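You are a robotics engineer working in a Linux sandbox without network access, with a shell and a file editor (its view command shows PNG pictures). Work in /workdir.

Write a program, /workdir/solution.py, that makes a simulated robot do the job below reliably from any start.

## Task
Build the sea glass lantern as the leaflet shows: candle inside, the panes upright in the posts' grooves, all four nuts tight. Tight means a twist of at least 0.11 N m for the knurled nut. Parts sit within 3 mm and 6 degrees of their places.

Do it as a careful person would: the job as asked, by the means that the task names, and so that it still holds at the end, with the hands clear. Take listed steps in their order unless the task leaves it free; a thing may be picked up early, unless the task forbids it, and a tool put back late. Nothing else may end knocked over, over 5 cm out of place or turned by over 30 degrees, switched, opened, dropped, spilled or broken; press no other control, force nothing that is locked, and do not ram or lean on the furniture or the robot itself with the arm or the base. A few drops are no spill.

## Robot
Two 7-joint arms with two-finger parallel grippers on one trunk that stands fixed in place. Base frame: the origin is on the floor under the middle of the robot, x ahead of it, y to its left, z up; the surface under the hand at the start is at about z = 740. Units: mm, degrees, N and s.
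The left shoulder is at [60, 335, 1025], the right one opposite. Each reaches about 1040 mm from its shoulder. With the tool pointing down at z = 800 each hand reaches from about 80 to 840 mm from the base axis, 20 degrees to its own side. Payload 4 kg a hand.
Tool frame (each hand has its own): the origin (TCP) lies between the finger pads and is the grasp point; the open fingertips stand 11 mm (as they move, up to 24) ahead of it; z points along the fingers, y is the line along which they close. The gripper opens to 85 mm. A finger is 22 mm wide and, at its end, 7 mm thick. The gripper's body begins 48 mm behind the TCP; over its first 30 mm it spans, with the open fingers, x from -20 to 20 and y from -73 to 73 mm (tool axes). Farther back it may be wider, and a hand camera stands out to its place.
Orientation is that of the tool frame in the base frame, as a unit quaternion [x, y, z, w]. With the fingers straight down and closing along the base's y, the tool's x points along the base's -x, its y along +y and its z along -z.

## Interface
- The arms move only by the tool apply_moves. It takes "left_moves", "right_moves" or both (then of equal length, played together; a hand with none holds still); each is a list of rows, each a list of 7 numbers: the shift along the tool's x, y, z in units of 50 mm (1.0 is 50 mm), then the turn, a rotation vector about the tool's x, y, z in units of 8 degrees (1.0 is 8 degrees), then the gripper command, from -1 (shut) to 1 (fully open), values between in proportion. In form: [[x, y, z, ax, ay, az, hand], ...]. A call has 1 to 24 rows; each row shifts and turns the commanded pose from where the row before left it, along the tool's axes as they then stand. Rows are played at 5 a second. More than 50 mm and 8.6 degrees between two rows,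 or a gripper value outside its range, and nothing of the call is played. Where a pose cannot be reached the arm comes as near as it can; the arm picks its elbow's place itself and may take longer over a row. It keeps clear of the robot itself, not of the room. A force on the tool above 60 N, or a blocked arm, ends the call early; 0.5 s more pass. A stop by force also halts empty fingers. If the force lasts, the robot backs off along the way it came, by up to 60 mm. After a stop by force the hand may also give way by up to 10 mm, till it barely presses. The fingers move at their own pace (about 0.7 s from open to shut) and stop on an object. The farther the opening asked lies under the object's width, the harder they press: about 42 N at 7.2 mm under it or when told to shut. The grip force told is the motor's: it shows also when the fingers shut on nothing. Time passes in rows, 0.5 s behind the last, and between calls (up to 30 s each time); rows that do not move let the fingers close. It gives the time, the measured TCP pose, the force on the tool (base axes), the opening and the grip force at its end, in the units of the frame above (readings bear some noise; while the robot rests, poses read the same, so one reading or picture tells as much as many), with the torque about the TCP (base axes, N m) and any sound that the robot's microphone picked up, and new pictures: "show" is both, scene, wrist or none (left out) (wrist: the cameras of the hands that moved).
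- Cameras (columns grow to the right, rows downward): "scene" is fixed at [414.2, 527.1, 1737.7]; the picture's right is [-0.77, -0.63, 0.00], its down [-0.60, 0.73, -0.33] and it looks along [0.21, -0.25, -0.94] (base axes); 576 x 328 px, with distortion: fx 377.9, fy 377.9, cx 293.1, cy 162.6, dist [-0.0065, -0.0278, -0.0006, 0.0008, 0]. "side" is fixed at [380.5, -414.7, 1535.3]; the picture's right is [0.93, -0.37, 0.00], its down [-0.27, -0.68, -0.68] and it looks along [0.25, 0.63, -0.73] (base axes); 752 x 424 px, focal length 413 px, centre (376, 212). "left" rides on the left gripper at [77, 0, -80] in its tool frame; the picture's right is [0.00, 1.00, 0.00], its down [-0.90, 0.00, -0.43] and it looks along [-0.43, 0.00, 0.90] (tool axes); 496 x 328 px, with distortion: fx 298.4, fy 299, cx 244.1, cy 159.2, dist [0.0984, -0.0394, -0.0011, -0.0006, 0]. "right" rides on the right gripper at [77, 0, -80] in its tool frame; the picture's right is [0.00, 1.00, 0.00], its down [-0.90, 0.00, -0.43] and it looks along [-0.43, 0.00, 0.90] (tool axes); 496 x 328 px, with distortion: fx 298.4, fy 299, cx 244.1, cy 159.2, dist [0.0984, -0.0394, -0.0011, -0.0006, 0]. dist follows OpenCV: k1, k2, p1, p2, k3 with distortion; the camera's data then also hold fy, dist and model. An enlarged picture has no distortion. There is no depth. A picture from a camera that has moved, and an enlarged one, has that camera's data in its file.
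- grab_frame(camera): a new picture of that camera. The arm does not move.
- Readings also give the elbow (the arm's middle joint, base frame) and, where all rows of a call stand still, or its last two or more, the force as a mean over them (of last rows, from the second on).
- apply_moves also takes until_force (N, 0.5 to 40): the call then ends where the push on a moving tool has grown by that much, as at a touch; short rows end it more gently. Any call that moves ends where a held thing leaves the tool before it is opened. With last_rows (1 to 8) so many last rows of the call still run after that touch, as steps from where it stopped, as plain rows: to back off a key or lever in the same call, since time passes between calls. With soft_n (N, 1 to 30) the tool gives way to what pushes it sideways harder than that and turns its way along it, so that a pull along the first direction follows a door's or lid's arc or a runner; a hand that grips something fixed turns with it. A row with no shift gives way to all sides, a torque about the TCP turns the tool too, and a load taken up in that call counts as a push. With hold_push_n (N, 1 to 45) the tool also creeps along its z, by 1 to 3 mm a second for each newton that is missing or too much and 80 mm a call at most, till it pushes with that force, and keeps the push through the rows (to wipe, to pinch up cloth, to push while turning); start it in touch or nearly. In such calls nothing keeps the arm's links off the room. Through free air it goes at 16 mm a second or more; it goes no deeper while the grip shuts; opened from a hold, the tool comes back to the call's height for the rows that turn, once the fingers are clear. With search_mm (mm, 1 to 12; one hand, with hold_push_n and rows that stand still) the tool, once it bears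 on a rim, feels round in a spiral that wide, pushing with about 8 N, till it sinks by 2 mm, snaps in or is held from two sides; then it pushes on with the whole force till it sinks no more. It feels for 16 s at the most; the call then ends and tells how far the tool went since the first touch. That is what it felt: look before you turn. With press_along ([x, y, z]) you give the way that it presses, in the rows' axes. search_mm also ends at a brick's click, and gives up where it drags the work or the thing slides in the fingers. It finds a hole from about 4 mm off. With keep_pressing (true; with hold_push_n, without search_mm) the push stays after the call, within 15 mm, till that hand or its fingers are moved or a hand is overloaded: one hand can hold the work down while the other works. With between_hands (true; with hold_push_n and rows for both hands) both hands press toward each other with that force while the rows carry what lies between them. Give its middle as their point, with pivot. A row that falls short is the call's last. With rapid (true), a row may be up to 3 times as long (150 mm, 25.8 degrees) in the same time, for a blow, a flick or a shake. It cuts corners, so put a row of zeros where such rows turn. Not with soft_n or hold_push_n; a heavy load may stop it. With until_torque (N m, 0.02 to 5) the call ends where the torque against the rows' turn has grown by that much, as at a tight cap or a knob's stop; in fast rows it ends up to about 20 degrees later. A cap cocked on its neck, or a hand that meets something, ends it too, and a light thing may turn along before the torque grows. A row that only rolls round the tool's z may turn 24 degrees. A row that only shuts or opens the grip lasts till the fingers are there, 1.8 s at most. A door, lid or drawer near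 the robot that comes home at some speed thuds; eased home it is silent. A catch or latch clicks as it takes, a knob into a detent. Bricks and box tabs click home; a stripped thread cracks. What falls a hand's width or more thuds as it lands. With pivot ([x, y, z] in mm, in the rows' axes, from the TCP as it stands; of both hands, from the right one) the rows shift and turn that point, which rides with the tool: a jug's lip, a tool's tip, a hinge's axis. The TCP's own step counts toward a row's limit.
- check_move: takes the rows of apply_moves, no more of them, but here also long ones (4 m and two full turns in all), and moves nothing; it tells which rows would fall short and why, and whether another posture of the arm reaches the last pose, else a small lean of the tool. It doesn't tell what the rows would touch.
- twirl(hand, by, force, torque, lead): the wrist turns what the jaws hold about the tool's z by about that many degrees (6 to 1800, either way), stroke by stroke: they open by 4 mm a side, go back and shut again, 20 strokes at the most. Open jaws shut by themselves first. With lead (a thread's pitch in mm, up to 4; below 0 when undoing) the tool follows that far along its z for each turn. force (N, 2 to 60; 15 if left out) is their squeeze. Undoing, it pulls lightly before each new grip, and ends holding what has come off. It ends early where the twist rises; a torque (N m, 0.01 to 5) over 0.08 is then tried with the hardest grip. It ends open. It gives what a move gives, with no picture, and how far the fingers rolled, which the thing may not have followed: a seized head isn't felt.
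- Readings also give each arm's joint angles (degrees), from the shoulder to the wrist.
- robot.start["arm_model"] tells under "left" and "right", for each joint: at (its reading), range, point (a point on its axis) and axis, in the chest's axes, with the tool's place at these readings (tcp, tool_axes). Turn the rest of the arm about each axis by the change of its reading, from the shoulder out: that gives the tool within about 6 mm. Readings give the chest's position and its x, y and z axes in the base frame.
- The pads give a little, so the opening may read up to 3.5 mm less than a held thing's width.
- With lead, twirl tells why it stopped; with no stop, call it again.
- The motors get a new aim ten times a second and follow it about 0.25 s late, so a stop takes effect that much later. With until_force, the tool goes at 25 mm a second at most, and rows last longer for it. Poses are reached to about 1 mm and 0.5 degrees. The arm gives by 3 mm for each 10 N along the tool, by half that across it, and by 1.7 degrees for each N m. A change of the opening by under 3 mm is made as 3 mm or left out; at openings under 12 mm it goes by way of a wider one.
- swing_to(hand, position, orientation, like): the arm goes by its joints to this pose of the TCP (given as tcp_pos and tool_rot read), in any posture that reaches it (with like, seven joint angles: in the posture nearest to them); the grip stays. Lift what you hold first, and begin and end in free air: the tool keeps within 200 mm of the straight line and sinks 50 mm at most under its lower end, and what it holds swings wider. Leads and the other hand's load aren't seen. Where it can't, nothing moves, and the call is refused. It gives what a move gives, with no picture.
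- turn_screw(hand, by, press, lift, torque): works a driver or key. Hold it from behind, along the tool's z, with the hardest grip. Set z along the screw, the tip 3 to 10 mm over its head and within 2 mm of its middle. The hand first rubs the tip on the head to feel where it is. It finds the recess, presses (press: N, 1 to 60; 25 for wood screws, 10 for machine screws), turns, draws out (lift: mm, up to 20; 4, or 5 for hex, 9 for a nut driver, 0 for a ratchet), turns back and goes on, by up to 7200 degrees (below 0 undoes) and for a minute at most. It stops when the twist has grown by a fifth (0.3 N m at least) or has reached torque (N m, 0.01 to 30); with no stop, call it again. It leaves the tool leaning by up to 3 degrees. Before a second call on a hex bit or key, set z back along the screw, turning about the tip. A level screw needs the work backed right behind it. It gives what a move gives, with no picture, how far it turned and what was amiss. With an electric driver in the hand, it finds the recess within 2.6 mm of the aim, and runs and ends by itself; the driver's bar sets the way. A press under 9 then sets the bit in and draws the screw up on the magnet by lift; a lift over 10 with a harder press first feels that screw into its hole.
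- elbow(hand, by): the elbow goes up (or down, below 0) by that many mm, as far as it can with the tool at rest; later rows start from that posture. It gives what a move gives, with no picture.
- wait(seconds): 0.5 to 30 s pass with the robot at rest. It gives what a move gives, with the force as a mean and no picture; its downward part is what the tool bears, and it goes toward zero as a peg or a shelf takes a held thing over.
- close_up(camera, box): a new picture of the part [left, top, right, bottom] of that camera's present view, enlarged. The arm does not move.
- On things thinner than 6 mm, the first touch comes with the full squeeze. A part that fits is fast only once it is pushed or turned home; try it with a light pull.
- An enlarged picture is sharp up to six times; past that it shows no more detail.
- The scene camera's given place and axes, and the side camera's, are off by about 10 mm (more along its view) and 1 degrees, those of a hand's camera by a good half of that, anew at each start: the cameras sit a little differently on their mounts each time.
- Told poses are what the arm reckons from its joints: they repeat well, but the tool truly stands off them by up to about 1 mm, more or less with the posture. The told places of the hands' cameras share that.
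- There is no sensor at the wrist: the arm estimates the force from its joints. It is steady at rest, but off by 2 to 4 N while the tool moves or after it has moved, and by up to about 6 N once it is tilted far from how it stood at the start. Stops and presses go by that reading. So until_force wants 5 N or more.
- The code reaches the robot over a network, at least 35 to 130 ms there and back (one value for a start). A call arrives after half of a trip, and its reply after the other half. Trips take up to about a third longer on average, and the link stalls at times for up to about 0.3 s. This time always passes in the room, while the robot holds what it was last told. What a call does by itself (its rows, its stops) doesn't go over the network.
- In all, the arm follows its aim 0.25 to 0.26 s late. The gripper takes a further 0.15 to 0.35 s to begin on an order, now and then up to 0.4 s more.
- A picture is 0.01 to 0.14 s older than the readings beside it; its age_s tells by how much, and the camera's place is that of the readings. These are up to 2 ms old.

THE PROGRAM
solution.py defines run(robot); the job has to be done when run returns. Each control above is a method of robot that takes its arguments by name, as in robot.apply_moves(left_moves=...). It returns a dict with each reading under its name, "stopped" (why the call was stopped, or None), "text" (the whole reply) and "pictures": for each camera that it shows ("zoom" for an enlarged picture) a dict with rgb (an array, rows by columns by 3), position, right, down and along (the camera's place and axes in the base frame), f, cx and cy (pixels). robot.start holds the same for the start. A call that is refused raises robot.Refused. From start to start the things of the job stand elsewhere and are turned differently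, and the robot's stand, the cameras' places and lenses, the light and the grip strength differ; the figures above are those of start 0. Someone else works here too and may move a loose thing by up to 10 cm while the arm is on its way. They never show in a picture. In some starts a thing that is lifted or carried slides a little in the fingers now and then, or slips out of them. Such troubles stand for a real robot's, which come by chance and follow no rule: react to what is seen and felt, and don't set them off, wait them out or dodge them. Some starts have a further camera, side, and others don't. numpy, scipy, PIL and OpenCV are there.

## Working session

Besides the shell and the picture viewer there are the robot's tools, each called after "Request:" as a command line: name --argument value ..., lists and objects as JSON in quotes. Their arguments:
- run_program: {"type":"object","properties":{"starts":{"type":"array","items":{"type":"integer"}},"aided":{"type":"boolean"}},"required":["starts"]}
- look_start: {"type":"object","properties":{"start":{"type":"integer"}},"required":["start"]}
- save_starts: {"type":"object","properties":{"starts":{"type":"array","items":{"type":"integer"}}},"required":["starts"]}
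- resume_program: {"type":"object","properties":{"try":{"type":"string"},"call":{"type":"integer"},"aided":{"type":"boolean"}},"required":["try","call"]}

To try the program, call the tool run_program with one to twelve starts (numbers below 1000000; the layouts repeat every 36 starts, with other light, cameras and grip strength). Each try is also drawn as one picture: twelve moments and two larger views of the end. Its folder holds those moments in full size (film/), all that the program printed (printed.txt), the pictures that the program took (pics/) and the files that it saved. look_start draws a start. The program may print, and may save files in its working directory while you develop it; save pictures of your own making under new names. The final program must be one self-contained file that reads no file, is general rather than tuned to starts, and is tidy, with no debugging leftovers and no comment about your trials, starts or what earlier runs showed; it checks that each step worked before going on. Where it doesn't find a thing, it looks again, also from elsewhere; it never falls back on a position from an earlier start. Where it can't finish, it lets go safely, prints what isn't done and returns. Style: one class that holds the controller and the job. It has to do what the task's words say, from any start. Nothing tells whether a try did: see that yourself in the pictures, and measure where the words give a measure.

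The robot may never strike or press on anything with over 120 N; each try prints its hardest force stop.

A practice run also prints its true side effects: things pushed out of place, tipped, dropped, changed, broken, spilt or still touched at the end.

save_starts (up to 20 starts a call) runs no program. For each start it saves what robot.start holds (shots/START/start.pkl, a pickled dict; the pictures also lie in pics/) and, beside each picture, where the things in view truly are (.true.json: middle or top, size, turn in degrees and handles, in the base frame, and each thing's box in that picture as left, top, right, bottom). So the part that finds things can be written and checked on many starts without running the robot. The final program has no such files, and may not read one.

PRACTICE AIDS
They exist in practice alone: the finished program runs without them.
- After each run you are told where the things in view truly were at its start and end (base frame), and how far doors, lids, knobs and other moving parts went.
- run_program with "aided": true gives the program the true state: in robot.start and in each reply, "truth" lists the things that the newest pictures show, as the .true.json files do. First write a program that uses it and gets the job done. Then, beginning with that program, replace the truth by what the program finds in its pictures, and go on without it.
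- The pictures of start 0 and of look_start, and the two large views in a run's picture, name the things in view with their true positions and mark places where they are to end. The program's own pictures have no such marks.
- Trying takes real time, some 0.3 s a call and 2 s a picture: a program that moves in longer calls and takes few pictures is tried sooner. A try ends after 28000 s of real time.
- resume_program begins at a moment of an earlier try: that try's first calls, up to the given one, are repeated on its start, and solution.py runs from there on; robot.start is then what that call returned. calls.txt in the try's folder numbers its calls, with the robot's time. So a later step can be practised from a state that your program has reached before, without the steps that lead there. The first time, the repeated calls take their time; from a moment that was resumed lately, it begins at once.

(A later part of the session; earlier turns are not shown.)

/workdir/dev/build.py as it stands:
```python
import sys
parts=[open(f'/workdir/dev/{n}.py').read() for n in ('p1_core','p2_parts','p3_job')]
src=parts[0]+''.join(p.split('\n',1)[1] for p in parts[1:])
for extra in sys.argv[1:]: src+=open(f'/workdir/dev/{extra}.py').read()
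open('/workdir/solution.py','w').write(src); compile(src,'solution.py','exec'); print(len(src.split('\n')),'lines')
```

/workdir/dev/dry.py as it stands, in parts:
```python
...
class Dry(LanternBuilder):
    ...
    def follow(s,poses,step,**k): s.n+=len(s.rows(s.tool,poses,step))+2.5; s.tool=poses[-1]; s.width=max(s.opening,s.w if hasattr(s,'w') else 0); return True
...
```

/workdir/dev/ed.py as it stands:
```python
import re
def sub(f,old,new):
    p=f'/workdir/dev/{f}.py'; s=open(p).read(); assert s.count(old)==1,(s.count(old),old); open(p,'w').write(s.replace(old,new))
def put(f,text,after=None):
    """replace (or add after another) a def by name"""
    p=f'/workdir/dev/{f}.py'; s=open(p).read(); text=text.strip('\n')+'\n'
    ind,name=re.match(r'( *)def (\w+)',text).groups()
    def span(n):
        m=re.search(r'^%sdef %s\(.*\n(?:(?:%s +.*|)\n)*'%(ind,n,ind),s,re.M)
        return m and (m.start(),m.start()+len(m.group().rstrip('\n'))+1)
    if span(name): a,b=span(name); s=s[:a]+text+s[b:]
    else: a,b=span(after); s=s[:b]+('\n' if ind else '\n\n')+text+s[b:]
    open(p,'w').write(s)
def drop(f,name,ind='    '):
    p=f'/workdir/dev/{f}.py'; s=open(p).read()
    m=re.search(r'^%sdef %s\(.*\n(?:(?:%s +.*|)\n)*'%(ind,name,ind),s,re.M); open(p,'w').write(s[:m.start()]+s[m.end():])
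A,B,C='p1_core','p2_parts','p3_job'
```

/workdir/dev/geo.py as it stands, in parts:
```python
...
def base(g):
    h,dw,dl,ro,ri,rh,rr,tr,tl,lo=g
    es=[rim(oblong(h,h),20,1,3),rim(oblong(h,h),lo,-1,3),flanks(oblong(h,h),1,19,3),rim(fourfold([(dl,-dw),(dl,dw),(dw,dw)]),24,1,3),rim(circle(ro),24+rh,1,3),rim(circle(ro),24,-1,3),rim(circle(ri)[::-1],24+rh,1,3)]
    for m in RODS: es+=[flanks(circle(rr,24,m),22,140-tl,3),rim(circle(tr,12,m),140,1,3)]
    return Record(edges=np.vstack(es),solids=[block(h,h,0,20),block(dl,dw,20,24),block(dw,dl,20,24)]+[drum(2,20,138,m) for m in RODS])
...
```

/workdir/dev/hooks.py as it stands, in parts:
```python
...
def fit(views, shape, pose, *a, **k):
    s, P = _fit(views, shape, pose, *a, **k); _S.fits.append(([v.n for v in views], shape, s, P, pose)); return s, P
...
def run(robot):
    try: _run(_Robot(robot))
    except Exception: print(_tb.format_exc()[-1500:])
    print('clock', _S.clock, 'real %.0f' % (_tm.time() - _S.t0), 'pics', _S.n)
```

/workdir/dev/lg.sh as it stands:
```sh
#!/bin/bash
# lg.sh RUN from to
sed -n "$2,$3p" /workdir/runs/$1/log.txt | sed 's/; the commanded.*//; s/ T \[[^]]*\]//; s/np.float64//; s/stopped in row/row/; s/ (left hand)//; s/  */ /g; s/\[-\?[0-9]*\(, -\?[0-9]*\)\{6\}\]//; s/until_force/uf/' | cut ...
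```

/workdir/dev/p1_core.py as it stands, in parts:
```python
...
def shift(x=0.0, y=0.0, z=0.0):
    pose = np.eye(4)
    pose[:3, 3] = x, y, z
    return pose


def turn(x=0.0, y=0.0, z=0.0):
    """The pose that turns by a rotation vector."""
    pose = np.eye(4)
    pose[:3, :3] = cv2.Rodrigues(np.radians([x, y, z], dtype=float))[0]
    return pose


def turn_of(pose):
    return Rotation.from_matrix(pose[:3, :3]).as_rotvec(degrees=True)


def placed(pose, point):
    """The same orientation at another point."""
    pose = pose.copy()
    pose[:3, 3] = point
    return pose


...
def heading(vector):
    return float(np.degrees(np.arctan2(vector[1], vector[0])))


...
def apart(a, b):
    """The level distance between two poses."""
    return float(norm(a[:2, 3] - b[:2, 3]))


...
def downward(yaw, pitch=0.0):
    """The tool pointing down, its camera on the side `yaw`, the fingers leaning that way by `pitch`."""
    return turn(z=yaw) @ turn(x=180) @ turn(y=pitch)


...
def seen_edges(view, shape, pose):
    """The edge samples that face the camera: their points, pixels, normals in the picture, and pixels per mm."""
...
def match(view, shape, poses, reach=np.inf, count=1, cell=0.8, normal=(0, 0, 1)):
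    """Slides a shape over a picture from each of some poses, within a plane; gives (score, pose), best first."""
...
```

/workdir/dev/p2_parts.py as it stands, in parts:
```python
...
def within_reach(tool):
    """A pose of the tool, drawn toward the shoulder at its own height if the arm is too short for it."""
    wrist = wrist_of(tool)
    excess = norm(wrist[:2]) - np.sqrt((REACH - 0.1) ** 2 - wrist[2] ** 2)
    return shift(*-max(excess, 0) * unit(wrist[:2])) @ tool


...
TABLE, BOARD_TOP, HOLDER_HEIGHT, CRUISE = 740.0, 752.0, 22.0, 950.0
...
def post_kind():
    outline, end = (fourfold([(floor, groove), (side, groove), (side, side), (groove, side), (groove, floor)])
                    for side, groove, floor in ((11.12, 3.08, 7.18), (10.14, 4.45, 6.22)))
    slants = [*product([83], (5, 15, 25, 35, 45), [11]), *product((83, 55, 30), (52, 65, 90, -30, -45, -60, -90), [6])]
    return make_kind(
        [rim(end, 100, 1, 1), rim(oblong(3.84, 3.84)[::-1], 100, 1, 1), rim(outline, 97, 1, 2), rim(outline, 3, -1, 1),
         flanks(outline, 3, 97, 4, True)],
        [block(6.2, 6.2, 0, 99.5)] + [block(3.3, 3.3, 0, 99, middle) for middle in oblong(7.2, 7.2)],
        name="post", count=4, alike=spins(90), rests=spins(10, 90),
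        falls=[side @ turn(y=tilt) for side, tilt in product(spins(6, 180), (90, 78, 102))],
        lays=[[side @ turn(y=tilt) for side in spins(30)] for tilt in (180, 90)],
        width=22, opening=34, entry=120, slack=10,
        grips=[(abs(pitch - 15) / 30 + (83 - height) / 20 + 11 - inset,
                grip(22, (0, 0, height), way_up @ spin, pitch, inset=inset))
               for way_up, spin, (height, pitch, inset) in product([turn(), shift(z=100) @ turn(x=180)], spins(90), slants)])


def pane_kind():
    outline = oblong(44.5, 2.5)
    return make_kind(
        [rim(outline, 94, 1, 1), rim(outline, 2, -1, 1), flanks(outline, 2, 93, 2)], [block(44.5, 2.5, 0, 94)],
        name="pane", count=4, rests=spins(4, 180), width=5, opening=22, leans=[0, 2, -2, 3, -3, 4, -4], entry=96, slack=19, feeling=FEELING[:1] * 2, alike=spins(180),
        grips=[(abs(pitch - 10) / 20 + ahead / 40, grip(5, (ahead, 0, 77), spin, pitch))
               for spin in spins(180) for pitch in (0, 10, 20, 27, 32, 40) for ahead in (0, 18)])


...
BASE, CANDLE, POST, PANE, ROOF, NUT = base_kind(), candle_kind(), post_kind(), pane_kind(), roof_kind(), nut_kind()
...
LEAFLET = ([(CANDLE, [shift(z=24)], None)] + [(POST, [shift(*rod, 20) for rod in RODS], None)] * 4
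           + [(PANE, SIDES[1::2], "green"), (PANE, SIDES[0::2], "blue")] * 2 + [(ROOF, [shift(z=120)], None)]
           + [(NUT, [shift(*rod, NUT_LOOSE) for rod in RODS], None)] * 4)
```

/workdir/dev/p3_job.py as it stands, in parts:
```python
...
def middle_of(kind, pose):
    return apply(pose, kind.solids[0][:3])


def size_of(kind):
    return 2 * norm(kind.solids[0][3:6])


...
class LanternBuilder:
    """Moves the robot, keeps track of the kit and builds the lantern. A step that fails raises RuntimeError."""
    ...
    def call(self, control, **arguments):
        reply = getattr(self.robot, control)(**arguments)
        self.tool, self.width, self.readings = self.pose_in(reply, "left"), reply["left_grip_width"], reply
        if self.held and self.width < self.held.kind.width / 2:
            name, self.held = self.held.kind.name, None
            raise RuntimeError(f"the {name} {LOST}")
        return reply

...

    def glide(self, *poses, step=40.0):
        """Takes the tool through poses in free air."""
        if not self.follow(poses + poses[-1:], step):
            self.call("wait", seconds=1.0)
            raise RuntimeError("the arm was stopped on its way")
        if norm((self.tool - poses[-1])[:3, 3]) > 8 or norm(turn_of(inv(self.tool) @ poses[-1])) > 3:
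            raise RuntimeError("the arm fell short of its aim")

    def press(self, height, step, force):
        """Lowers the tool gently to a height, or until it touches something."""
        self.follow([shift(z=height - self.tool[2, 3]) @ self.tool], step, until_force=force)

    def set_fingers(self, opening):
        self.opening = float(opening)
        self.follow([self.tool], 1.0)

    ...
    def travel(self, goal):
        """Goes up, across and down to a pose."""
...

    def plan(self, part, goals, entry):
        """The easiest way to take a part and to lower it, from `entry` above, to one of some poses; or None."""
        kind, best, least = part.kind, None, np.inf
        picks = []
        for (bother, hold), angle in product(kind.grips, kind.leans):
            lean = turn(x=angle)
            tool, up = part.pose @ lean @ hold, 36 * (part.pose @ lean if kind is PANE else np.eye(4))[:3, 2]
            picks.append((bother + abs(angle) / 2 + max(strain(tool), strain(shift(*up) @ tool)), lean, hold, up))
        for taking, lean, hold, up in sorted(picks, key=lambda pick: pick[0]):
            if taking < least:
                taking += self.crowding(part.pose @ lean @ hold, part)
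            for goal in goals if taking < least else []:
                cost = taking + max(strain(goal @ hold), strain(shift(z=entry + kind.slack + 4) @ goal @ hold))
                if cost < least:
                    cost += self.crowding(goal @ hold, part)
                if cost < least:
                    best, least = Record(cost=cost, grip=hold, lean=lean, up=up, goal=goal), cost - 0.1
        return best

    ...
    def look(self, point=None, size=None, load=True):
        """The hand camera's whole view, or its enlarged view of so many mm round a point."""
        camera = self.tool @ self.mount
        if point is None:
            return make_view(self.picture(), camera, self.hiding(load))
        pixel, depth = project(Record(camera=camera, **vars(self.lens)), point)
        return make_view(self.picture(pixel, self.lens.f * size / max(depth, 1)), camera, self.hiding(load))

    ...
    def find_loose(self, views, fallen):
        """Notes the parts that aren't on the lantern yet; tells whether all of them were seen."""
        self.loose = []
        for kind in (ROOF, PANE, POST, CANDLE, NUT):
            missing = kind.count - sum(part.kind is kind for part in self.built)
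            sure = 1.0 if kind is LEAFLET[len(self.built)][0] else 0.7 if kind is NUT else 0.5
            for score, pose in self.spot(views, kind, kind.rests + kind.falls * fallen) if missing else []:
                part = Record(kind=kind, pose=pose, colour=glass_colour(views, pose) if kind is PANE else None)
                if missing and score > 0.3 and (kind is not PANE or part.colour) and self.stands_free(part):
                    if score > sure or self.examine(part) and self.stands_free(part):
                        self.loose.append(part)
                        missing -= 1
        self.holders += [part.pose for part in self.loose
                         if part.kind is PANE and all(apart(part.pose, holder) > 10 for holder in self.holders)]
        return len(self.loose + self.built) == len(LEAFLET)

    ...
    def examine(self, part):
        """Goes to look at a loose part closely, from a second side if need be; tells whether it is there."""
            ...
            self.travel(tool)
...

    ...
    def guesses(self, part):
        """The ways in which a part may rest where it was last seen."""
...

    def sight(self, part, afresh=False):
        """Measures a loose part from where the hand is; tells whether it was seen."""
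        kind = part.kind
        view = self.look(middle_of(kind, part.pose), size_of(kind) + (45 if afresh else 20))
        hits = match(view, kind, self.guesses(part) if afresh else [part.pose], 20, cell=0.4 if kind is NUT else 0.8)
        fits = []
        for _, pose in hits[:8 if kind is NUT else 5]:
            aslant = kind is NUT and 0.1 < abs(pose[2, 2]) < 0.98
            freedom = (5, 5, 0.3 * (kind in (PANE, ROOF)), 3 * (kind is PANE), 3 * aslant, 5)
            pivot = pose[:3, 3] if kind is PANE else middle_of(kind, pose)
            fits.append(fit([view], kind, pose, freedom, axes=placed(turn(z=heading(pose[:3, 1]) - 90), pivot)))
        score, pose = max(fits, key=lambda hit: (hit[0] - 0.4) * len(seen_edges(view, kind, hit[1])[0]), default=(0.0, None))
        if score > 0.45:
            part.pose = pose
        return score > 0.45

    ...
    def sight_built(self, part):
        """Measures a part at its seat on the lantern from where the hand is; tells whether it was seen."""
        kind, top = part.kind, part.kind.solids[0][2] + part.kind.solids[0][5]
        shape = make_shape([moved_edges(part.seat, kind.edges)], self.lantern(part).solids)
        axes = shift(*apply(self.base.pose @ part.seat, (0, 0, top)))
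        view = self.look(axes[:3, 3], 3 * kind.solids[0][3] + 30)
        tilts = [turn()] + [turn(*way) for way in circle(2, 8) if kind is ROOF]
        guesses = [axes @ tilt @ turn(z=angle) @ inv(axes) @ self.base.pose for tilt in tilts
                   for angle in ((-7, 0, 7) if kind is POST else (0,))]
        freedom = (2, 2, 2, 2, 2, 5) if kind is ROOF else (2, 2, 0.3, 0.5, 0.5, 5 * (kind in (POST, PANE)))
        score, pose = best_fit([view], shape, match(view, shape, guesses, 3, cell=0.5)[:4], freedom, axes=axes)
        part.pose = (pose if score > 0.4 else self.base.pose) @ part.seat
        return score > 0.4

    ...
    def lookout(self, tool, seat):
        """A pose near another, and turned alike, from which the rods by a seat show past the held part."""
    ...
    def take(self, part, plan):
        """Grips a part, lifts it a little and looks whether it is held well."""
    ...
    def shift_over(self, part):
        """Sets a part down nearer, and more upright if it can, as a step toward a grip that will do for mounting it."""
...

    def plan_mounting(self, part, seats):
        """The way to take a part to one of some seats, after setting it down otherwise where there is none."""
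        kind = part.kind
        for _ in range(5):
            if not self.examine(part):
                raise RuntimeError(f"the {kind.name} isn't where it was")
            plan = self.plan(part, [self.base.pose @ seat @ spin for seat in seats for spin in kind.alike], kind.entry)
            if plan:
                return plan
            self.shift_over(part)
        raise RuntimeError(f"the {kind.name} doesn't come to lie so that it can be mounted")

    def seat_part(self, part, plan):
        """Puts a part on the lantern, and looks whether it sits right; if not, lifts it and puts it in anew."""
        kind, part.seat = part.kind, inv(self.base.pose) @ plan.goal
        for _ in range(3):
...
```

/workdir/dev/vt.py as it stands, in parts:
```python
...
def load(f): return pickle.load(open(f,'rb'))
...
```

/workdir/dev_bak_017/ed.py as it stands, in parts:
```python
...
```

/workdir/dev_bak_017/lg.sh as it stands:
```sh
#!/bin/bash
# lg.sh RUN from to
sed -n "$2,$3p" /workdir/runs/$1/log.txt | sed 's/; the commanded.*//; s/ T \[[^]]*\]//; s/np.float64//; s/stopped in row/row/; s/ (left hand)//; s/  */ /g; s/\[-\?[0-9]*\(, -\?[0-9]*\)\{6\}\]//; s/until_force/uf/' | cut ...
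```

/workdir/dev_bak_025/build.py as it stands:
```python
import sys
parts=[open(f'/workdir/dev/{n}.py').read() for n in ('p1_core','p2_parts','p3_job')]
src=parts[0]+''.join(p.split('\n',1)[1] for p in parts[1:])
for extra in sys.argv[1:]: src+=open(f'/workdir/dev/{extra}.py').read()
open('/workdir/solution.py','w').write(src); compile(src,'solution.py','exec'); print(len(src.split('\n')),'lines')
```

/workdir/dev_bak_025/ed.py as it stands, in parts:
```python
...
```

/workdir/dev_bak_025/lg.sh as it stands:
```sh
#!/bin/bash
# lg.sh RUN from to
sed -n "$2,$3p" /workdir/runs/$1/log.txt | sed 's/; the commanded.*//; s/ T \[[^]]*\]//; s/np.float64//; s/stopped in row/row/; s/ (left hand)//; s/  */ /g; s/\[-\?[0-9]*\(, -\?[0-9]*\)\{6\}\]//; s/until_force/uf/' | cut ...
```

Request:
run_program --starts '[113,114,116,117]' --aided true

```text
start 113: the program ran to its end; ended at 710 s after 383 calls; force stops 0; side effects: none; picture: runs/028_start113/film.png
truly, at the start (base frame, mm): lantern base middle [664.0, 329.0, 822.0], turned 88.0 degrees; flameless candle middle [651.0, 181.0, 781.0], turned -177.0 degrees; grooved post middle [591.0, 459.0, 802.0], turned -90.0 degrees; grooved post middle [661.0, 459.0, 802.0], turned -90.0 degrees; grooved post middle [731.0, 459.0, 802.0], turned -90.0 degrees; grooved post middle [801.0, 459.0, 802.0], turned -90.0 degrees; blue glass pane middle [731.0, 594.0, 799.0], turned -90.0 degrees; green glass pane middle [661.0, 594.0, 799.0], turned -90.0 degrees; green glass pane middle [801.0, 594.0, 799.0], turned -90.0 degrees; blue glass pane middle [591.0, 594.0, 799.0], turned -90.0 degrees; lantern roof middle [766.0, 39.0, 793.0], turned -90.0 degrees; knurled nut middle [481.0, 132.0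, 746.0], turned 81.0 degrees; knurled nut middle [551.0, 11.0, 758.0], turned 63.0 degrees; knurled nut middle [470.0, 39.0, 746.0], turned 141.0 degrees; knurled nut middle [533.0, -95.0, 746.0], turned -174.0 degrees
truly, at the end (base frame, mm): lantern base middle [663.0, 329.0, 822.0], turned 88.0 degrees; flameless candle middle [663.0, 329.0, 805.0], turned 129.0 degrees; grooved post middle [712.0, 275.0, 822.0], turned -90.0 degrees; grooved post middle [608.0, 279.0, 822.0], turned -93.0 degrees; grooved post middle [612.0, 383.0, 822.0], turned -91.0 degrees; grooved post middle [716.0, 379.0, 822.0], turned -2.0 degrees; blue glass pane middle [611.0, 330.0, 823.0], turned -92.0 degrees; green glass pane middle [660.0, 277.0, 823.0], turned 178.0 degrees; green glass pane middle [664.0, 381.0, 823.0], turned 178.0 degrees; blue glass pane middle [714.0, 328.0, 823.0], turned -92.0 degrees; lantern roof middle [766.0, 39.0, 793.0], turned -90.0 degrees; knurled nut middle [481.0, 132.0, 746.0], turned 81.0 degrees; knurled nut middle [551.0, 11.0, 758.0], turned 63.0 degrees; knurled nut middle [470.0, 39.0, 746.0], turned 141.0 degrees; knurled nut middle [533.0, -95.0, 746.0], turned -174.0 degrees; lantern work board middle [696.0, 294.0, 757.0], turned -90.0 degrees
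Setback: test drop of candle.
Setback: test drop of post.
Traceback (most recent call last):
  File "solution.py", line 1420, in run
    try: _run(_Robot(robot))
         ~~~~^^^^^^^^^^^^^^^
  File "solution.py", line 1348, in run
    LanternBuilder(robot).build()
    ~~~~~~~~~~~~~~~~~~~~~~~~~~~^^
  File "solution.py", line 1336, in build
    self.assemble()
    ~~~~~~~~~~~~~^^
  File "solution.py", line 1329, in assemble
    self.mount_part(kind, seats, colour)
    ~~~~~~~~~~~~~~~^^^^^^^^^^^^^^^^^^^^^
  File "solution.py", line 1388, in g
    r = fn(self, *a, **k); return r
  File "solution.py", line 1212, in mount_part
    self.seat_part(part, self.plan_mounting(part, seats))
                         ~~~~~~~~~~~~~~~~~~^^^^^^^^^^^^^
  File "solution.py", line 1222, in plan_mounting
    if not self.examine(part):
           ~~~~~~~~~~~~^^^^^^
  File "solution.py", line 1388, in g
    r = fn(self, *a, **k); return r
  File "solution.py", line 907, in examine
    if self.sight(part, afresh=True):
       ~~~~~~~~~~^^^^^^^^^^^^^^^^^^^
  File "solution.py", line 1388, in g
    r = fn(self, *a, **k); return r
  File "solution.py", line 937, in sight
    freedom = (5, 5, 0.3 * (kind in (PANE, ROOF)), 3 * (kind is PANE), 3 * aslant, 5)
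                            ^^^^^^^^^^^^^^^^^^^^
ValueError: The truth value of an array with more than one element is ambiguous. Use a.any() or a.all()

clock 709.8 real 781 pics 155

start 114: the program ran to its end; ended at 1405 s after 631 calls; force stops 0; side effects: none; picture: runs/028_start114/film.png
truly, at the start (base frame, mm): lantern base middle [645.0, 294.0, 822.0], turned -90.0 degrees; flameless candle middle [745.0, 340.0, 781.0], turned -75.0 degrees; grooved post middle [541.0, 459.0, 802.0], turned -90.0 degrees; grooved post middle [611.0, 459.0, 802.0], turned -90.0 degrees; grooved post middle [681.0, 459.0, 802.0], turned -90.0 degrees; grooved post middle [751.0, 459.0, 802.0], turned -90.0 degrees; blue glass pane middle [681.0, 594.0, 799.0], turned -90.0 degrees; green glass pane middle [611.0, 594.0, 799.0], turned -90.0 degrees; green glass pane middle [751.0, 594.0, 799.0], turned -90.0 degrees; blue glass pane middle [541.0, 594.0, 799.0], turned -90.0 degrees; lantern roof middle [716.0, 39.0, 793.0], turned -90.0 degrees; knurled nut middle [449.0, 101.0, 746.0], turned -68.0 degrees; knurled nut middle [507.0, 275.0, 758.0], turned -29.0 degrees; knurled nut middle [356.0, 26.0, 746.0], turned -158.0 degrees; knurled nut middle [446.0, -23.0, 746.0], turned 104.0 degrees; lantern work board middle [646.0, 294.0, 757.0], turned -90.0 degrees
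truly, at the end (base frame, mm): lantern base middle [646.0, 294.0, 822.0], turned -89.0 degrees; flameless candle middle [647.0, 293.0, 805.0], turned 143.0 degrees; grooved post middle [595.0, 241.0, 822.0], turned -90.0 degrees; grooved post middle [698.0, 347.0, 822.0], turned -89.0 degrees; grooved post middle [700.0, 243.0, 822.0], turned -88.0 degrees; grooved post middle [594.0, 345.0, 822.0], turned -179.0 degrees; blue glass pane middle [595.0, 294.0, 823.0], turned 91.0 degrees; green glass pane middle [645.0, 346.0, 823.0], turned -179.0 degrees; green glass pane middle [648.0, 242.0, 823.0], turned -179.0 degrees; blue glass pane middle [699.0, 296.0, 823.0], turned 91.0 degrees; lantern roof middle [716.0, 39.0, 793.0], turned -90.0 degrees; knurled nut middle [449.0, 101.0, 746.0], turned -68.0 degrees; knurled nut middle [507.0, 275.0, 758.0], turned -29.0 degrees; knurled nut middle [356.0, 26.0, 746.0], turned -158.0 degrees; knurled nut middle [446.0, -23.0, 746.0], turned 104.0 degrees; lantern work board middle [646.0, 294.0, 757.0], turned -90.0 degrees
Setback: test drop of candle.
Setback: the arm fell short of its aim.
Setback: the arm fell short of its aim.
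Setback: the arm fell short of its aim.
Setback: test drop of post.
Setback: no loose post is to be seen.
Setback: the arm fell short of its aim.
Setback: the arm fell short of its aim.
Traceback (most recent call last):
  File "solution.py", line 1420, in run
    try: _run(_Robot(robot))
         ~~~~^^^^^^^^^^^^^^^
  File "solution.py", line 1348, in run
    LanternBuilder(robot).build()
    ~~~~~~~~~~~~~~~~~~~~~~~~~~~^^
  File "solution.py", line 1336, in build
    self.assemble()
    ~~~~~~~~~~~~~^^
  File "solution.py", line 1329, in assemble
    self.mount_part(kind, seats, colour)
    ~~~~~~~~~~~~~~~^^^^^^^^^^^^^^^^^^^^^
  File "solution.py", line 1388, in g
    r = fn(self, *a, **k); return r
  File "solution.py", line 1212, in mount_part
    self.seat_part(part, self.plan_mounting(part, seats))
                         ~~~~~~~~~~~~~~~~~~^^^^^^^^^^^^^
  File "solution.py", line 1222, in plan_mounting
    if not self.examine(part):
           ~~~~~~~~~~~~^^^^^^
  File "solution.py", line 1388, in g
    r = fn(self, *a, **k); return r
  File "solution.py", line 907, in examine
    if self.sight(part, afresh=True):
       ~~~~~~~~~~^^^^^^^^^^^^^^^^^^^
  File "solution.py", line 1388, in g
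    r = fn(self, *a, **k); return r
  File "solution.py", line 937, in sight
    freedom = (5, 5, 0.3 * (kind in (PANE, ROOF)), 3 * (kind is PANE), 3 * aslant, 5)
                            ^^^^^^^^^^^^^^^^^^^^
ValueError: The truth value of an array with more than one element is ambiguous. Use a.any() or a.all()

clock 1404.6 real 1717 pics 264

start 116: the program ran to its end; ended at 899 s after 453 calls; force stops 0; side effects: none; picture: runs/028_start116/film.png
truly, at the start (base frame, mm): lantern base middle [589.0, 263.0, 822.0], turned 6.0 degrees; flameless candle middle [689.0, 106.0, 781.0], turned -2.0 degrees; grooved post middle [541.0, 409.0, 802.0], turned -90.0 degrees; grooved post middle [611.0, 409.0, 802.0], turned -90.0 degrees; grooved post middle [681.0, 409.0, 802.0], turned -90.0 degrees; grooved post middle [751.0, 409.0, 802.0], turned -90.0 degrees; blue glass pane middle [681.0, 544.0, 799.0], turned -90.0 degrees; green glass pane middle [611.0, 544.0, 799.0], turned -90.0 degrees; green glass pane middle [751.0, 544.0, 799.0], turned -90.0 degrees; blue glass pane middle [541.0, 544.0, 799.0], turned -90.0 degrees; lantern roof middle [716.0, -11.0, 793.0], turned -90.0 degrees; knurled nut middle [390.0, -58.0, 746.0], turned -63.0 degrees; knurled nut middle [489.0, 22.0, 758.0], turned 22.0 degrees; knurled nut middle [389.0, 94.0, 746.0], turned -179.0 degrees; knurled nut middle [590.0, -77.0, 758.0], turned -49.0 degrees; lantern work board middle [646.0, 244.0, 757.0], turned -90.0 degrees
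truly, at the end (base frame, mm): lantern base middle [589.0, 263.0, 822.0], turned 6.0 degrees; flameless candle middle [589.0, 264.0, 805.0], turned -126.0 degrees; grooved post middle [646.0, 218.0, 822.0], turned -84.0 degrees; grooved post middle [542.0, 206.0, 822.0], turned -84.0 degrees; grooved post middle [531.0, 310.0, 822.0], turned -84.0 degrees; grooved post middle [634.0, 322.0, 822.0], turned 8.0 degrees; blue glass pane middle [593.0, 211.0, 823.0], turned -174.0 degrees; green glass pane middle [536.0, 257.0, 823.0], turned 96.0 degrees; green glass pane middle [640.0, 271.0, 823.0], turned 96.0 degrees; blue glass pane middle [583.0, 316.0, 823.0], turned -174.0 degrees; lantern roof middle [716.0, -11.0, 793.0], turned -90.0 degrees; knurled nut middle [390.0, -58.0, 746.0], turned -63.0 degrees; knurled nut middle [489.0, 22.0, 758.0], turned 22.0 degrees; knurled nut middle [389.0, 94.0, 746.0], turned -179.0 degrees; knurled nut middle [590.0, -77.0, 758.0], turned -49.0 degrees; lantern work board middle [646.0, 244.0, 757.0], turned -90.0 degrees
Setback: test drop of candle.
Setback: test drop of post.
Setback: the lantern isn't where it was.
Traceback (most recent call last):
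  File "solution.py", line 1420, in run
    try: _run(_Robot(robot))
         ~~~~^^^^^^^^^^^^^^^
  File "solution.py", line 1348, in run
    LanternBuilder(robot).build()
    ~~~~~~~~~~~~~~~~~~~~~~~~~~~^^
  File "solution.py", line 1336, in build
    self.assemble()
    ~~~~~~~~~~~~~^^
  File "solution.py", line 1329, in assemble
    self.mount_part(kind, seats, colour)
    ~~~~~~~~~~~~~~~^^^^^^^^^^^^^^^^^^^^^
  File "solution.py", line 1388, in g
    r = fn(self, *a, **k); return r
  File "solution.py", line 1212, in mount_part
    self.seat_part(part, self.plan_mounting(part, seats))
                         ~~~~~~~~~~~~~~~~~~^^^^^^^^^^^^^
  File "solution.py", line 1222, in plan_mounting
    if not self.examine(part):
           ~~~~~~~~~~~~^^^^^^
  File "solution.py", line 1388, in g
    r = fn(self, *a, **k); return r
  File "solution.py", line 907, in examine
    if self.sight(part, afresh=True):
       ~~~~~~~~~~^^^^^^^^^^^^^^^^^^^
  File "solution.py", line 1388, in g
    r = fn(self, *a, **k); return r
  File "solution.py", line 937, in sight
    freedom = (5, 5, 0.3 * (kind in (PANE, ROOF)), 3 * (kind is PANE), 3 * aslant, 5)
                            ^^^^^^^^^^^^^^^^^^^^
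ValueError: The truth value of an array with more than one element is ambiguous. Use a.any() or a.all()

clock 899.2 real 1062 pics 190

start 117: the program ran to its end; ended at 613 s after 356 calls; force stops 0; side effects: none; picture: runs/028_start117/film.png
truly, at the start (base frame, mm): lantern base middle [749.0, 256.0, 822.0], turned 172.0 degrees; flameless candle middle [800.0, 119.0, 781.0], turned 56.0 degrees; grooved post middle [591.0, 359.0, 802.0], turned -90.0 degrees; grooved post middle [661.0, 359.0, 802.0], turned -90.0 degrees; grooved post middle [731.0, 359.0, 802.0], turned -90.0 degrees; grooved post middle [801.0, 359.0, 802.0], turned -90.0 degrees; blue glass pane middle [731.0, 494.0, 799.0], turned -90.0 degrees; green glass pane middle [661.0, 494.0, 799.0], turned -90.0 degrees; green glass pane middle [801.0, 494.0, 799.0], turned -90.0 degrees; blue glass pane middle [591.0, 494.0, 799.0], turned -90.0 degrees; lantern roof middle [766.0, -61.0, 793.0], turned -90.0 degrees; knurled nut middle [561.0, 184.0, 758.0], turned -105.0 degrees; knurled nut middle [551.0, -139.0, 758.0], turned 156.0 degrees; knurled nut middle [486.0, 257.0, 746.0], turned 18.0 degrees; knurled nut middle [491.0, 156.0, 746.0], turned 123.0 degrees
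truly, at the end (base frame, mm): lantern base middle [654.0, 240.0, 822.0], turned 171.0 degrees; flameless candle middle [654.0, 240.0, 805.0], turned 110.0 degrees; grooved post middle [713.0, 283.0, 822.0], turned -97.0 degrees; grooved post middle [697.0, 180.0, 822.0], turned -99.0 degrees; grooved post middle [594.0, 196.0, 822.0], turned -101.0 degrees; grooved post middle [610.0, 299.0, 822.0], turned 171.0 degrees; blue glass pane middle [661.0, 291.0, 823.0], turned 171.0 degrees; green glass pane middle [705.0, 232.0, 823.0], turned -99.0 degrees; green glass pane middle [603.0, 248.0, 823.0], turned 81.0 degrees; blue glass pane middle [645.0, 188.0, 823.0], turned 171.0 degrees; lantern roof middle [766.0, -61.0, 793.0], turned -90.0 degrees; knurled nut middle [601.0, 100.0, 758.0], turned -96.0 degrees; knurled nut middle [551.0, -139.0, 758.0], turned 156.0 degrees; knurled nut middle [486.0, 257.0, 746.0], turned 18.0 degrees; knurled nut middle [491.0, 156.0, 746.0], turned 123.0 degrees; lantern work board middle [696.0, 194.0, 757.0], turned -90.0 degrees
Setback: test drop of candle.
Setback: test drop of post.
Traceback (most recent call last):
  File "solution.py", line 1420, in run
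    try: _run(_Robot(robot))
         ~~~~^^^^^^^^^^^^^^^
  File "solution.py", line 1348, in run
    LanternBuilder(robot).build()
    ~~~~~~~~~~~~~~~~~~~~~~~~~~~^^
  File "solution.py", line 1336, in build
    self.assemble()
    ~~~~~~~~~~~~~^^
  File "solution.py", line 1329, in assemble
    self.mount_part(kind, seats, colour)
    ~~~~~~~~~~~~~~~^^^^^^^^^^^^^^^^^^^^^
  File "solution.py", line 1388, in g
    r = fn(self, *a, **k); return r
  File "solution.py", line 1212, in mount_part
    self.seat_part(part, self.plan_mounting(part, seats))
                         ~~~~~~~~~~~~~~~~~~^^^^^^^^^^^^^
  File "solution.py", line 1222, in plan_mounting
    if not self.examine(part):
           ~~~~~~~~~~~~^^^^^^
  File "solution.py", line 1388, in g
    r = fn(self, *a, **k); return r
  File "solution.py", line 907, in examine
    if self.sight(part, afresh=True):
       ~~~~~~~~~~^^^^^^^^^^^^^^^^^^^
  File "solution.py", line 1388, in g
    r = fn(self, *a, **k); return r
  File "solution.py", line 937, in sight
    freedom = (5, 5, 0.3 * (kind in (PANE, ROOF)), 3 * (kind is PANE), 3 * aslant, 5)
                            ^^^^^^^^^^^^^^^^^^^^
ValueError: The truth value of an array with more than one element is ambiguous. Use a.any() or a.all()

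clock 612.6 real 591 pics 144
```

```bash
cd /workdir/dev; grep -n "kind in (\|part in (\| in self.loose:\|\.remove\|\.index" p*.py | cut -c1-140; python3 - <<'EOF'
from ed import *
sub(C,"(kind in (PANE, ROOF))","(kind is PANE or kind is ROOF)")
sub(C,"(kind in (POST, PANE))","(kind is POST or kind is PANE)")
sub('hooks',"[-1500:]","[-400:]")
EOF
cd ..; grep -B1 "fell short" runs/028_start114/log.txt | grep -v "mount_part\|^--" | sed 's/  */ /g; s/ F \[.* w / w /' | cut -c1-260;  n=$(grep -n "insert the lantern isn" runs/028_start116/log.txt | head -1 | cut -d: -f1); dev/lg.sh 028_start116 $((n-16)) $((n+1)) 150 | grep -v apply
```

```text
p3_job.py:313:        for kind in (ROOF, PANE, POST, CANDLE, NUT):
p3_job.py:386:            freedom = (5, 5, 0.3 * (kind in (PANE, ROOF)), 3 * (kind is PANE), 3 * aslant, 5)
p3_job.py:423:        freedom = (2, 2, 2, 2, 2, 5) if kind is ROOF else (2, 2, 0.3, 0.5, 0.5, 5 * (kind in (POST, PANE)))
 172.2 .85 apply 22 [512.3 14.4 806. ] w 37.3 33.7 [27, 72, -62, 83, 90, 101, 175] left hand out of reach, approached as far as the arm can: row 17 (row 17: joint 7 at its end (1 is at the shoulder); short by 1.0 mm and 7.0 degrees)
 172.2 !! set_down the arm fell short of its aim
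 172.2 !! shift_over the arm fell short of its aim
 350.6 .147 apply 21 [513. 14.3 808. ] w 37.3 33.2 [16, 71, -72, 91, 91, 93, 175] left hand out of reach, approached as far as the arm can: row 16 (row 16: joint 7 at its end (1 is at the shoulder); short by 1.0 mm and 7.0 degrees)
 350.6 !! set_down the arm fell short of its aim
 350.6 !! shift_over the arm fell short of its aim
 527.2 .207 apply 22 [512.3 14. 806.9] w 37.3 33.4 [26, 72, -64, 84, 91, 101, 175] left hand out of reach, approached as far as the arm can: row 17 (row 17: joint 7 at its end (1 is at the shoulder); short by 1.0 mm and 6.0 degrees)
 527.2 !! set_down the arm fell short of its aim
 527.2 !! shift_over the arm fell short of its aim
1174.9 .502 apply 6 [751. 592.2 864.4] w 4.9 31.5 [-15, 78, 65, 2, -55, 98, -71] left hand out of reach, approached as far as the arm can: row 4 (row 4: joint 4 at its end (1 is at the shoulder); short by 8.0 mm and 0.0 degrees)
1174.9 !! take the arm fell short of its aim
1176.0 .503 apply 2 [749.1 592.1 875.1] w 4.9 32.2 [-16, 77, 65, 2, -55, 99, -70] left hand out of reach, approached as far as the arm can: row 1 (row 1: joint 4 at its end (1 is at the shoulder); short by 12.0 mm and 0.0 degrees)
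1176.0 !! set_down the arm fell short of its aim
1176.0 !! empty_hand the arm fell short of its aim
 391.1 = plan ('14.8', 'pick', '[582.26 94.17 778.96] y-12.7 t150.0', 'place', '[633.94 336.35 864.12] y-84.0 t120.0', 'lean', (0.0))
 391.1 > take post rt522
 397.2 = sight post v [80] 0.81 [672.09 73. 763.11] y166.7 t90.0 TRUE [623.0, 85.0] 752.0 -103.0 90
 403.6 = gauge post v [81] 0.77 [672.6 72.93 803.01] y166.6 t90.2 TRUE [623.0, 85.0] 788.0 -103.0 90
 403.6 = slid post [ 2.13 -0.09 -2.46] [-0.09 0.21 0.16] foot [ 2.3 0.18 -2.72]
 403.6 > insert post rt531
 410.1 = gauge post v [83] 0.71 [598.9 342.78 914.43] y-83.9 t1.3 TRUE [598.0, 343.0] 914.0 6.0 180
 410.1 = slid post [-1.56 0.02 1.55] [-0. -1.5 -0.01] foot [-2.74 0.01 3.47]
 410.1 = sight_lantern ? v [84] 0.11 [459.56 143.36 751.99] y29.6 t0.0 TRUE [589.0, 263.0] 752.0 6.0 0
 410.1 = moved [0. 0. 0.] -0.00 False
 410.1 !! insert the lantern isn't where it was
 410.1 !! mount_part the lantern isn't where it was
```

```bash
cd /workdir; n=$(grep -n "take the arm fell" runs/028_start114/log.txt | head -1 | cut -d: -f1); sed -n "$((n-11)),$((n-1))p" runs/028_start114/log.txt | sed 's/  */ /g; s/ F \[.* w / w /' | cut -c1-170; dev/lg.sh 028_start114 $((n+7)) $((n+16)) 150;  python3 - <<'EOF'
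import pickle,numpy as np
a=[]
for s in range(36):
    d=pickle.load(open(f'shots/{s}/start.pkl','rb')); k=[k for k in d if 'chest' in k]; a.append(np.r_[np.ravel(d[k[0]]),np.ravel(d[k[1]])])
print(k,np.ptp(a,axis=0))
EOF
python3 dev/fv.py 028_start116 3 496 80r 83 84r
```

```text
1159.3 > examine pane rt1474
1162.8 .495 apply 13 [689. 564.2 940.1] w 34.0 0.1 [-11, 34, 15, 95, -31, 16, 27] 
1162.8 = sight pane v [216] 0.83 [754.41 594.72 752.02] y90.0 t1.6 TRUE [751.0, 594.0] 752.0 -90.0 0
1162.8 = plan ('2.3', 'pick', '[751.97 592.35 842.2 ] y90.3 t169.9', 'place', '[646.27 241.87 866.07] y0.7 t170.0', 'lean', np.float64(0.0))
1162.8 > take pane rt1476
1167.2 .497 apply 15 [745. 590.1 902.5] w 22.0 0.1 [-13, 71, 43, 13, -32, 95, -67] 
1167.2 = sight pane v [217] 0.88 [751.44 594.3 751.95] y89.7 t0.1 TRUE [751.0, 594.0] 752.0 -90.0 0
1169.2 .499 apply 2 [749.2 591.4 877.3] w 22.0 0.0 [-16, 76, 46, 2, -36, 99, -71] 
1171.8 .500 apply 8 {'until_force': 8} [752.9 592.7 843.2] w 22.0 0.0 [-16, 79, 60, 1, -50, 97, -71] 
1173.2 .501 apply 1 [752.6 593. 843.4] w 4.9 31.8 [-16, 79, 60, 2, -50, 97, -71] 
1174.9 .502 apply 6 [751. 592.2 864.4] w 4.9 31.5 [-15, 78, 65, 2, -55, 98, -71] left hand out of reach, approached as far as the arm can: row 4 (row 4: joint 4 at its en
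1176.0 > empty_hand pane rt1486
1176.0 > set_down pane rt1486
1176.8 .504 apply 2 [749.1 592.2 878.9] F [0.9, 1.7, -1.7] w 4.9 31.1  left hand out of reach, approached as far as the arm can: row 1 (row 1: joint 4
1180.8 .505 apply 17 {'uf': 6} [750.1 591.3 853.1] F [2.4, 0.7, 1.6] w 5.2 31.3  
1181.6 .506 apply 1 {'uf': 12} [750.1 591.3 853.1] F [2.3, 0.6, 1.0] w 5.2 31.3  
1184.2 .507 apply 10 {'uf': 8} [749.8 592. 843.3] F [3.6, 2.1, 2.6] w 5.2 31.1  
1185.8 .508 apply 1 [749.8 591.9 843.2] F [1.1, 0.8, -0.3] w 22.0 0.0  
1187.1 .509 apply 4 [746.5 591.5 874.6] F [1.0, 1.6, -0.6] w 22.0 0.1  
1188.5 .510 apply 4 [730.1 586.7 941.7] F [0.6, 1.1, -0.5] w 22.0 0.1  
1188.5 > survey rt1499
['chest position', 'chest axes'] [4.e-01 5.e-01 4.e-01 0.e+00 4.e-04 0.e+00 4.e-04 0.e+00 0.e+00 0.e+00
 0.e+00 0.e+00]
```

View /workdir/tmp/a.png

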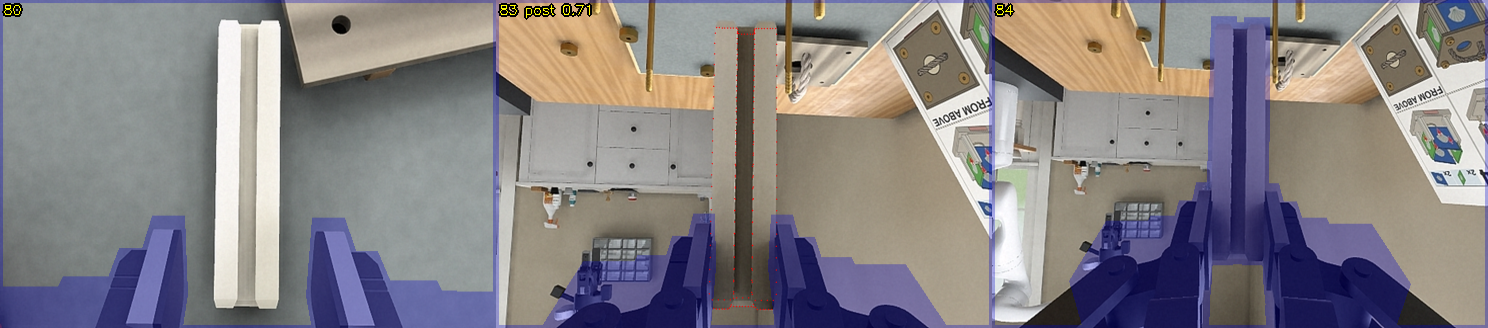

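```bash
cd /workdir; grep -h "= sight pane" runs/0[12][0-9]_*/log.txt | grep TRUE | awk '{print $NF}' | sort | uniq -c; grep "= sight pane" runs/0[12][0-9]_*/log.txt | grep TRUE | awk '$NF!=0' | sed 's/  */ /g' | cut -c6-140 | head -12
```

```text
    256 0
      4 3
      7 4
016_start45/log.txt: 309.6 = sight pane v [67] 0.66 [805.51 494.34 751.95] y90.0 t0.8 TRUE [803.0, 494.0] 752.0 -90.0 4
016_start45/log.txt: 355.9 = sight pane v [74] 0.66 [805.21 494.63 751.98] y90.0 t0.9 TRUE [803.0, 494.0] 752.0 -90.0 4
016_start45/log.txt: 398.1 = sight pane v [81] 0.66 [805.25 494.43 751.95] y90.1 t0.9 TRUE [803.0, 494.0] 752.0 -90.0 4
016_start49/log.txt: 264.6 = sight pane v [60] 0.66 [806.03 543.57 751.98] y89.9 t0.0 TRUE [803.0, 544.0] 752.0 -90.0 3
016_start49/log.txt: 268.6 = sight pane v [61] 0.63 [807.18 543.79 751.96] y90.0 t0.7 TRUE [803.0, 544.0] 752.0 -90.0 3
017_start81/log.txt: 379.1 = sight pane v [79] 0.75 [736.14 491.93 752.05] y89.9 t0.3 TRUE [733.0, 493.0] 752.0 -90.0 3
017_start81/log.txt: 382.9 = sight pane v [80] 0.89 [735.53 492.53 752.06] y90.1 t0.3 TRUE [733.0, 493.0] 752.0 -90.0 3
017_start94/log.txt: 323.6 = sight pane v [74] 0.70 [606.02 543.86 751.92] y90.1 t0.3 TRUE [608.0, 543.0] 752.0 -90.0 4
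017_start94/log.txt: 328.8 = sight pane v [75] 0.88 [607.35 543.49 751.94] y90.0 t1.0 TRUE [608.0, 543.0] 752.0 -90.0 4
025_start94/log.txt: 296.4 = sight pane v [79] 0.79 [686.02 547.18 751.96] y90.1 t0.7 TRUE [683.0, 546.0] 752.0 -90.0 4
025_start94/log.txt: 300.2 = sight pane v [80] 0.90 [687.79 546.93 751.92] y90.0 t0.4 TRUE [683.0, 546.0] 752.0 -90.0 4
```

```bash
cd /workdir/dev; python3 - <<'EOF'
from ed import *
put(C,'''
    def sight(self, part, afresh=False):
        """Measures a loose part from where the hand is; tells whether it was seen."""
        kind, fits = part.kind, []
        view = self.look(middle_of(kind, part.pose), size_of(kind) + (45 if afresh else 20))
        hits = match(view, kind, self.guesses(part) if afresh else [part.pose], 20, cell=0.4 if kind is NUT else 0.8)
        for _, pose in hits[:8 if kind is NUT else 5]:
            aslant = kind is NUT and 0.1 < abs(pose[2, 2]) < 0.98
            axes = placed(turn(z=heading(pose[:3, 1]) - 90), middle_of(kind, pose))
            fits.append(fit([view], kind, pose, (5, 5, 0.3 * (kind is ROOF), 0, 3 * aslant, 5), axes=axes))
        score, pose = max(fits, key=lambda hit: (hit[0] - 0.4) * len(seen_edges(view, kind, hit[1])[0]), default=(0.0, None))
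        if score > 0.45:
            part.pose = self.in_holder(pose) if kind is PANE else pose
        return score > 0.45
''')
put(C,'''
    def in_holder(self, pose):
        """The pose of a pane as its top shows it, drawn back over the slot of the holder in which it may lean."""
        for holder in self.holders:
            along, across, _ = (inv(holder) @ pose)[:3, 3]
            if abs(along) < 40 and abs(across) < 10:
                return shift(*holder[:3, 1] * (np.clip(across, -1.5, 1.5) - across)) @ pose
        return pose
''','ground')
sub(C,"apart(part.pose, holder) > 10","apart(part.pose, holder) > 40")
sub(B,"opening=22,","opening=34,")
put(C,'''
    def glide(self, *poses, step=40.0):
        """Takes the tool through poses in free air; if it falls short, tries once more with the elbow raised."""
        for path in (poses, poses[-1:]):
            if not self.follow(path + path[-1:], step):
                self.call("wait", seconds=1.0)
                raise RuntimeError("the arm was stopped on its way")
            if norm((self.tool - path[-1])[:3, 3]) < 8 and norm(turn_of(inv(self.tool) @ path[-1])) < 3:
                return
            with suppress(self.robot.Refused):
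                self.call("elbow", hand="left", by=200)
        raise RuntimeError("the arm fell short of its aim")
''')
sub(C,"    def plan(self, part, goals, entry):","    def plan(self, part, goals, entry, grips=None):")
sub(C,"product(kind.grips, kind.leans)","product(grips or kind.grips, kind.leans)")
put(C,'''
    def plan_mounting(self, part, seats):
        """The way to take a part to one of some seats, after setting it down otherwise where there is none."""
        kind = part.kind
        goals = [self.base.pose @ seat @ spin for seat, spin in product(seats, kind.alike)]
        camera_on_top = [(bother, hold) for bother, hold in kind.grips if hold[2, 0] > -0.01]
        for _ in range(5):
            if not self.examine(part):
                raise RuntimeError(f"the {kind.name} isn't where it was")
            plan = self.plan(part, goals, kind.entry, camera_on_top)
            if plan:
                return plan
            self.shift_over(part)
        raise RuntimeError(f"the {kind.name} doesn't come to lie so that it can be mounted")
''')
EOF
cat > x_p.py <<'EOF'

_mp = LanternBuilder.mount_part
def _mp2(self, kind, seats, colour):
    if kind is not PANE: return _mp(self, kind, seats, colour)
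    rng = np.random.default_rng(int(self.base.pose[0, 3]))
    for kind, seats, colour in LEAFLET[5:9]:
      try:
        part = max([p for p in self.loose if p.kind is PANE and p.colour == colour], key=lambda p: p.pose[0, 3])
        try: plan = self.plan_mounting(part, seats)
        finally: self.loose = [p for p in self.loose if p is not part]
        seat = inv(self.base.pose) @ plan.goal
        self.take(part, plan)
        goal = self.lookout(shift(z=96) @ plan.goal @ inv(part.hold), seat)
        k = rng.integers(0, 5); rows0 = self.rows
        def rows(*a):
            r = rows0(*a); self.held = None
            for x in r[k:]: x[6] = -0.6
            return r
        self.rows = rows; self.travel(goal); del self.rows
        self.set_fingers(85); tool = downward(0, 25.5)
        self.travel(within_reach(placed(tool, (*part.pose[:2, 3] - (30, 30), TABLE + 370) - (tool @ self.mount)[:3, 3])))
        print('drop row', k, 'view', self.look().n, end='; ')
      except RuntimeError as e: print(e, end='; '); self.held = None
    LEAFLET[:] = LEAFLET[:5]; raise RuntimeError('end')
LanternBuilder.mount_part = _mp2
EOF
(python3 dry.py 2 5 6 22 | cut -c1-200 &  python3 dry.py 35 26 24 0| cut -c1-200; wait); python3 build.py hooks x_p
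```

```text
2 d56>605 ba0/0 ca2/15 po1/15 po2/5 po2/15 po1/15 pa6/20L4 pa1/10 pa1/10 pa0/10 ro4/28 nu3/15 nu1/0 nu1/0 nu2/0 383s 6s
5 d0>604 ca1/0 po2/15 po1/15 po2/15 po1/15 pa13/32L4 pa3/10 pa0/10 pa2/10 ro4/16 nu3/0 nu1/0 nu1/0 nu2/0 373s 6s
6 d0>586 ca4/0 po1/15 po1/15 po1/15 po1/15 pa3/20 pa1/10 pa0/10 pa1/10 ro2/16 nu1/0 nu-- nu-- nu-- nu-- nu-- nu-- nu13/130 nu10/65 nu3/15 nu1/0 404s 6s
22 d0>539 ca1/0 po1/15 po1/15 po1/15 po1/15 pa2/10 pa0/10 pa1/10 pa0/10 ro2/17 nu-- nu-- nu-- nu-- nu-- nu-- nu9/130 nu-- nu-- nu-- nu-- nu-- nu-- nu2/90 nu-- nu-- nu-- nu-- nu-- nu-- nu2/90 nu-- nu--
35 d0>594 ca2/15 po1/15 po2/15 po1/15 po2/5 pa5/20L4 pa2/10 pa0/10 pa1/10 ro5/20 nu4/30 nu2/0 nu1/0 nu9/50 392s 5s
26 d0>616 ca1/0 po1/15 po1/15 po1/15 po1/15 pa5/20L4 pa1/10 pa0/10 pa1/10 ro5/20 nu8/42 nu1/0 nu1/0 nu3/0 373s 5s
24 d0>557 ca1/0 po1/15 po1/15 po1/15 po1/15 pa2/10 pa1/10 pa0/10 pa1/10 ro2/17 nu1/0 nu1/0 nu1/0 nu-- nu-- nu-- nu-- nu-- nu-- nu14/130 nu-- nu-- nu-- nu-- nu-- nu-- nu2/90 nu10/65 412s 9s
0 d0>535 ca2/15 po1/15 po2/15 po1/15 po2/5 pa3/10 pa0/10 pa1/10 pa0/10 ro2/17 nu3/15 nu1/0 nu1/0 nu1/0 380s 8s
1460 lines
```

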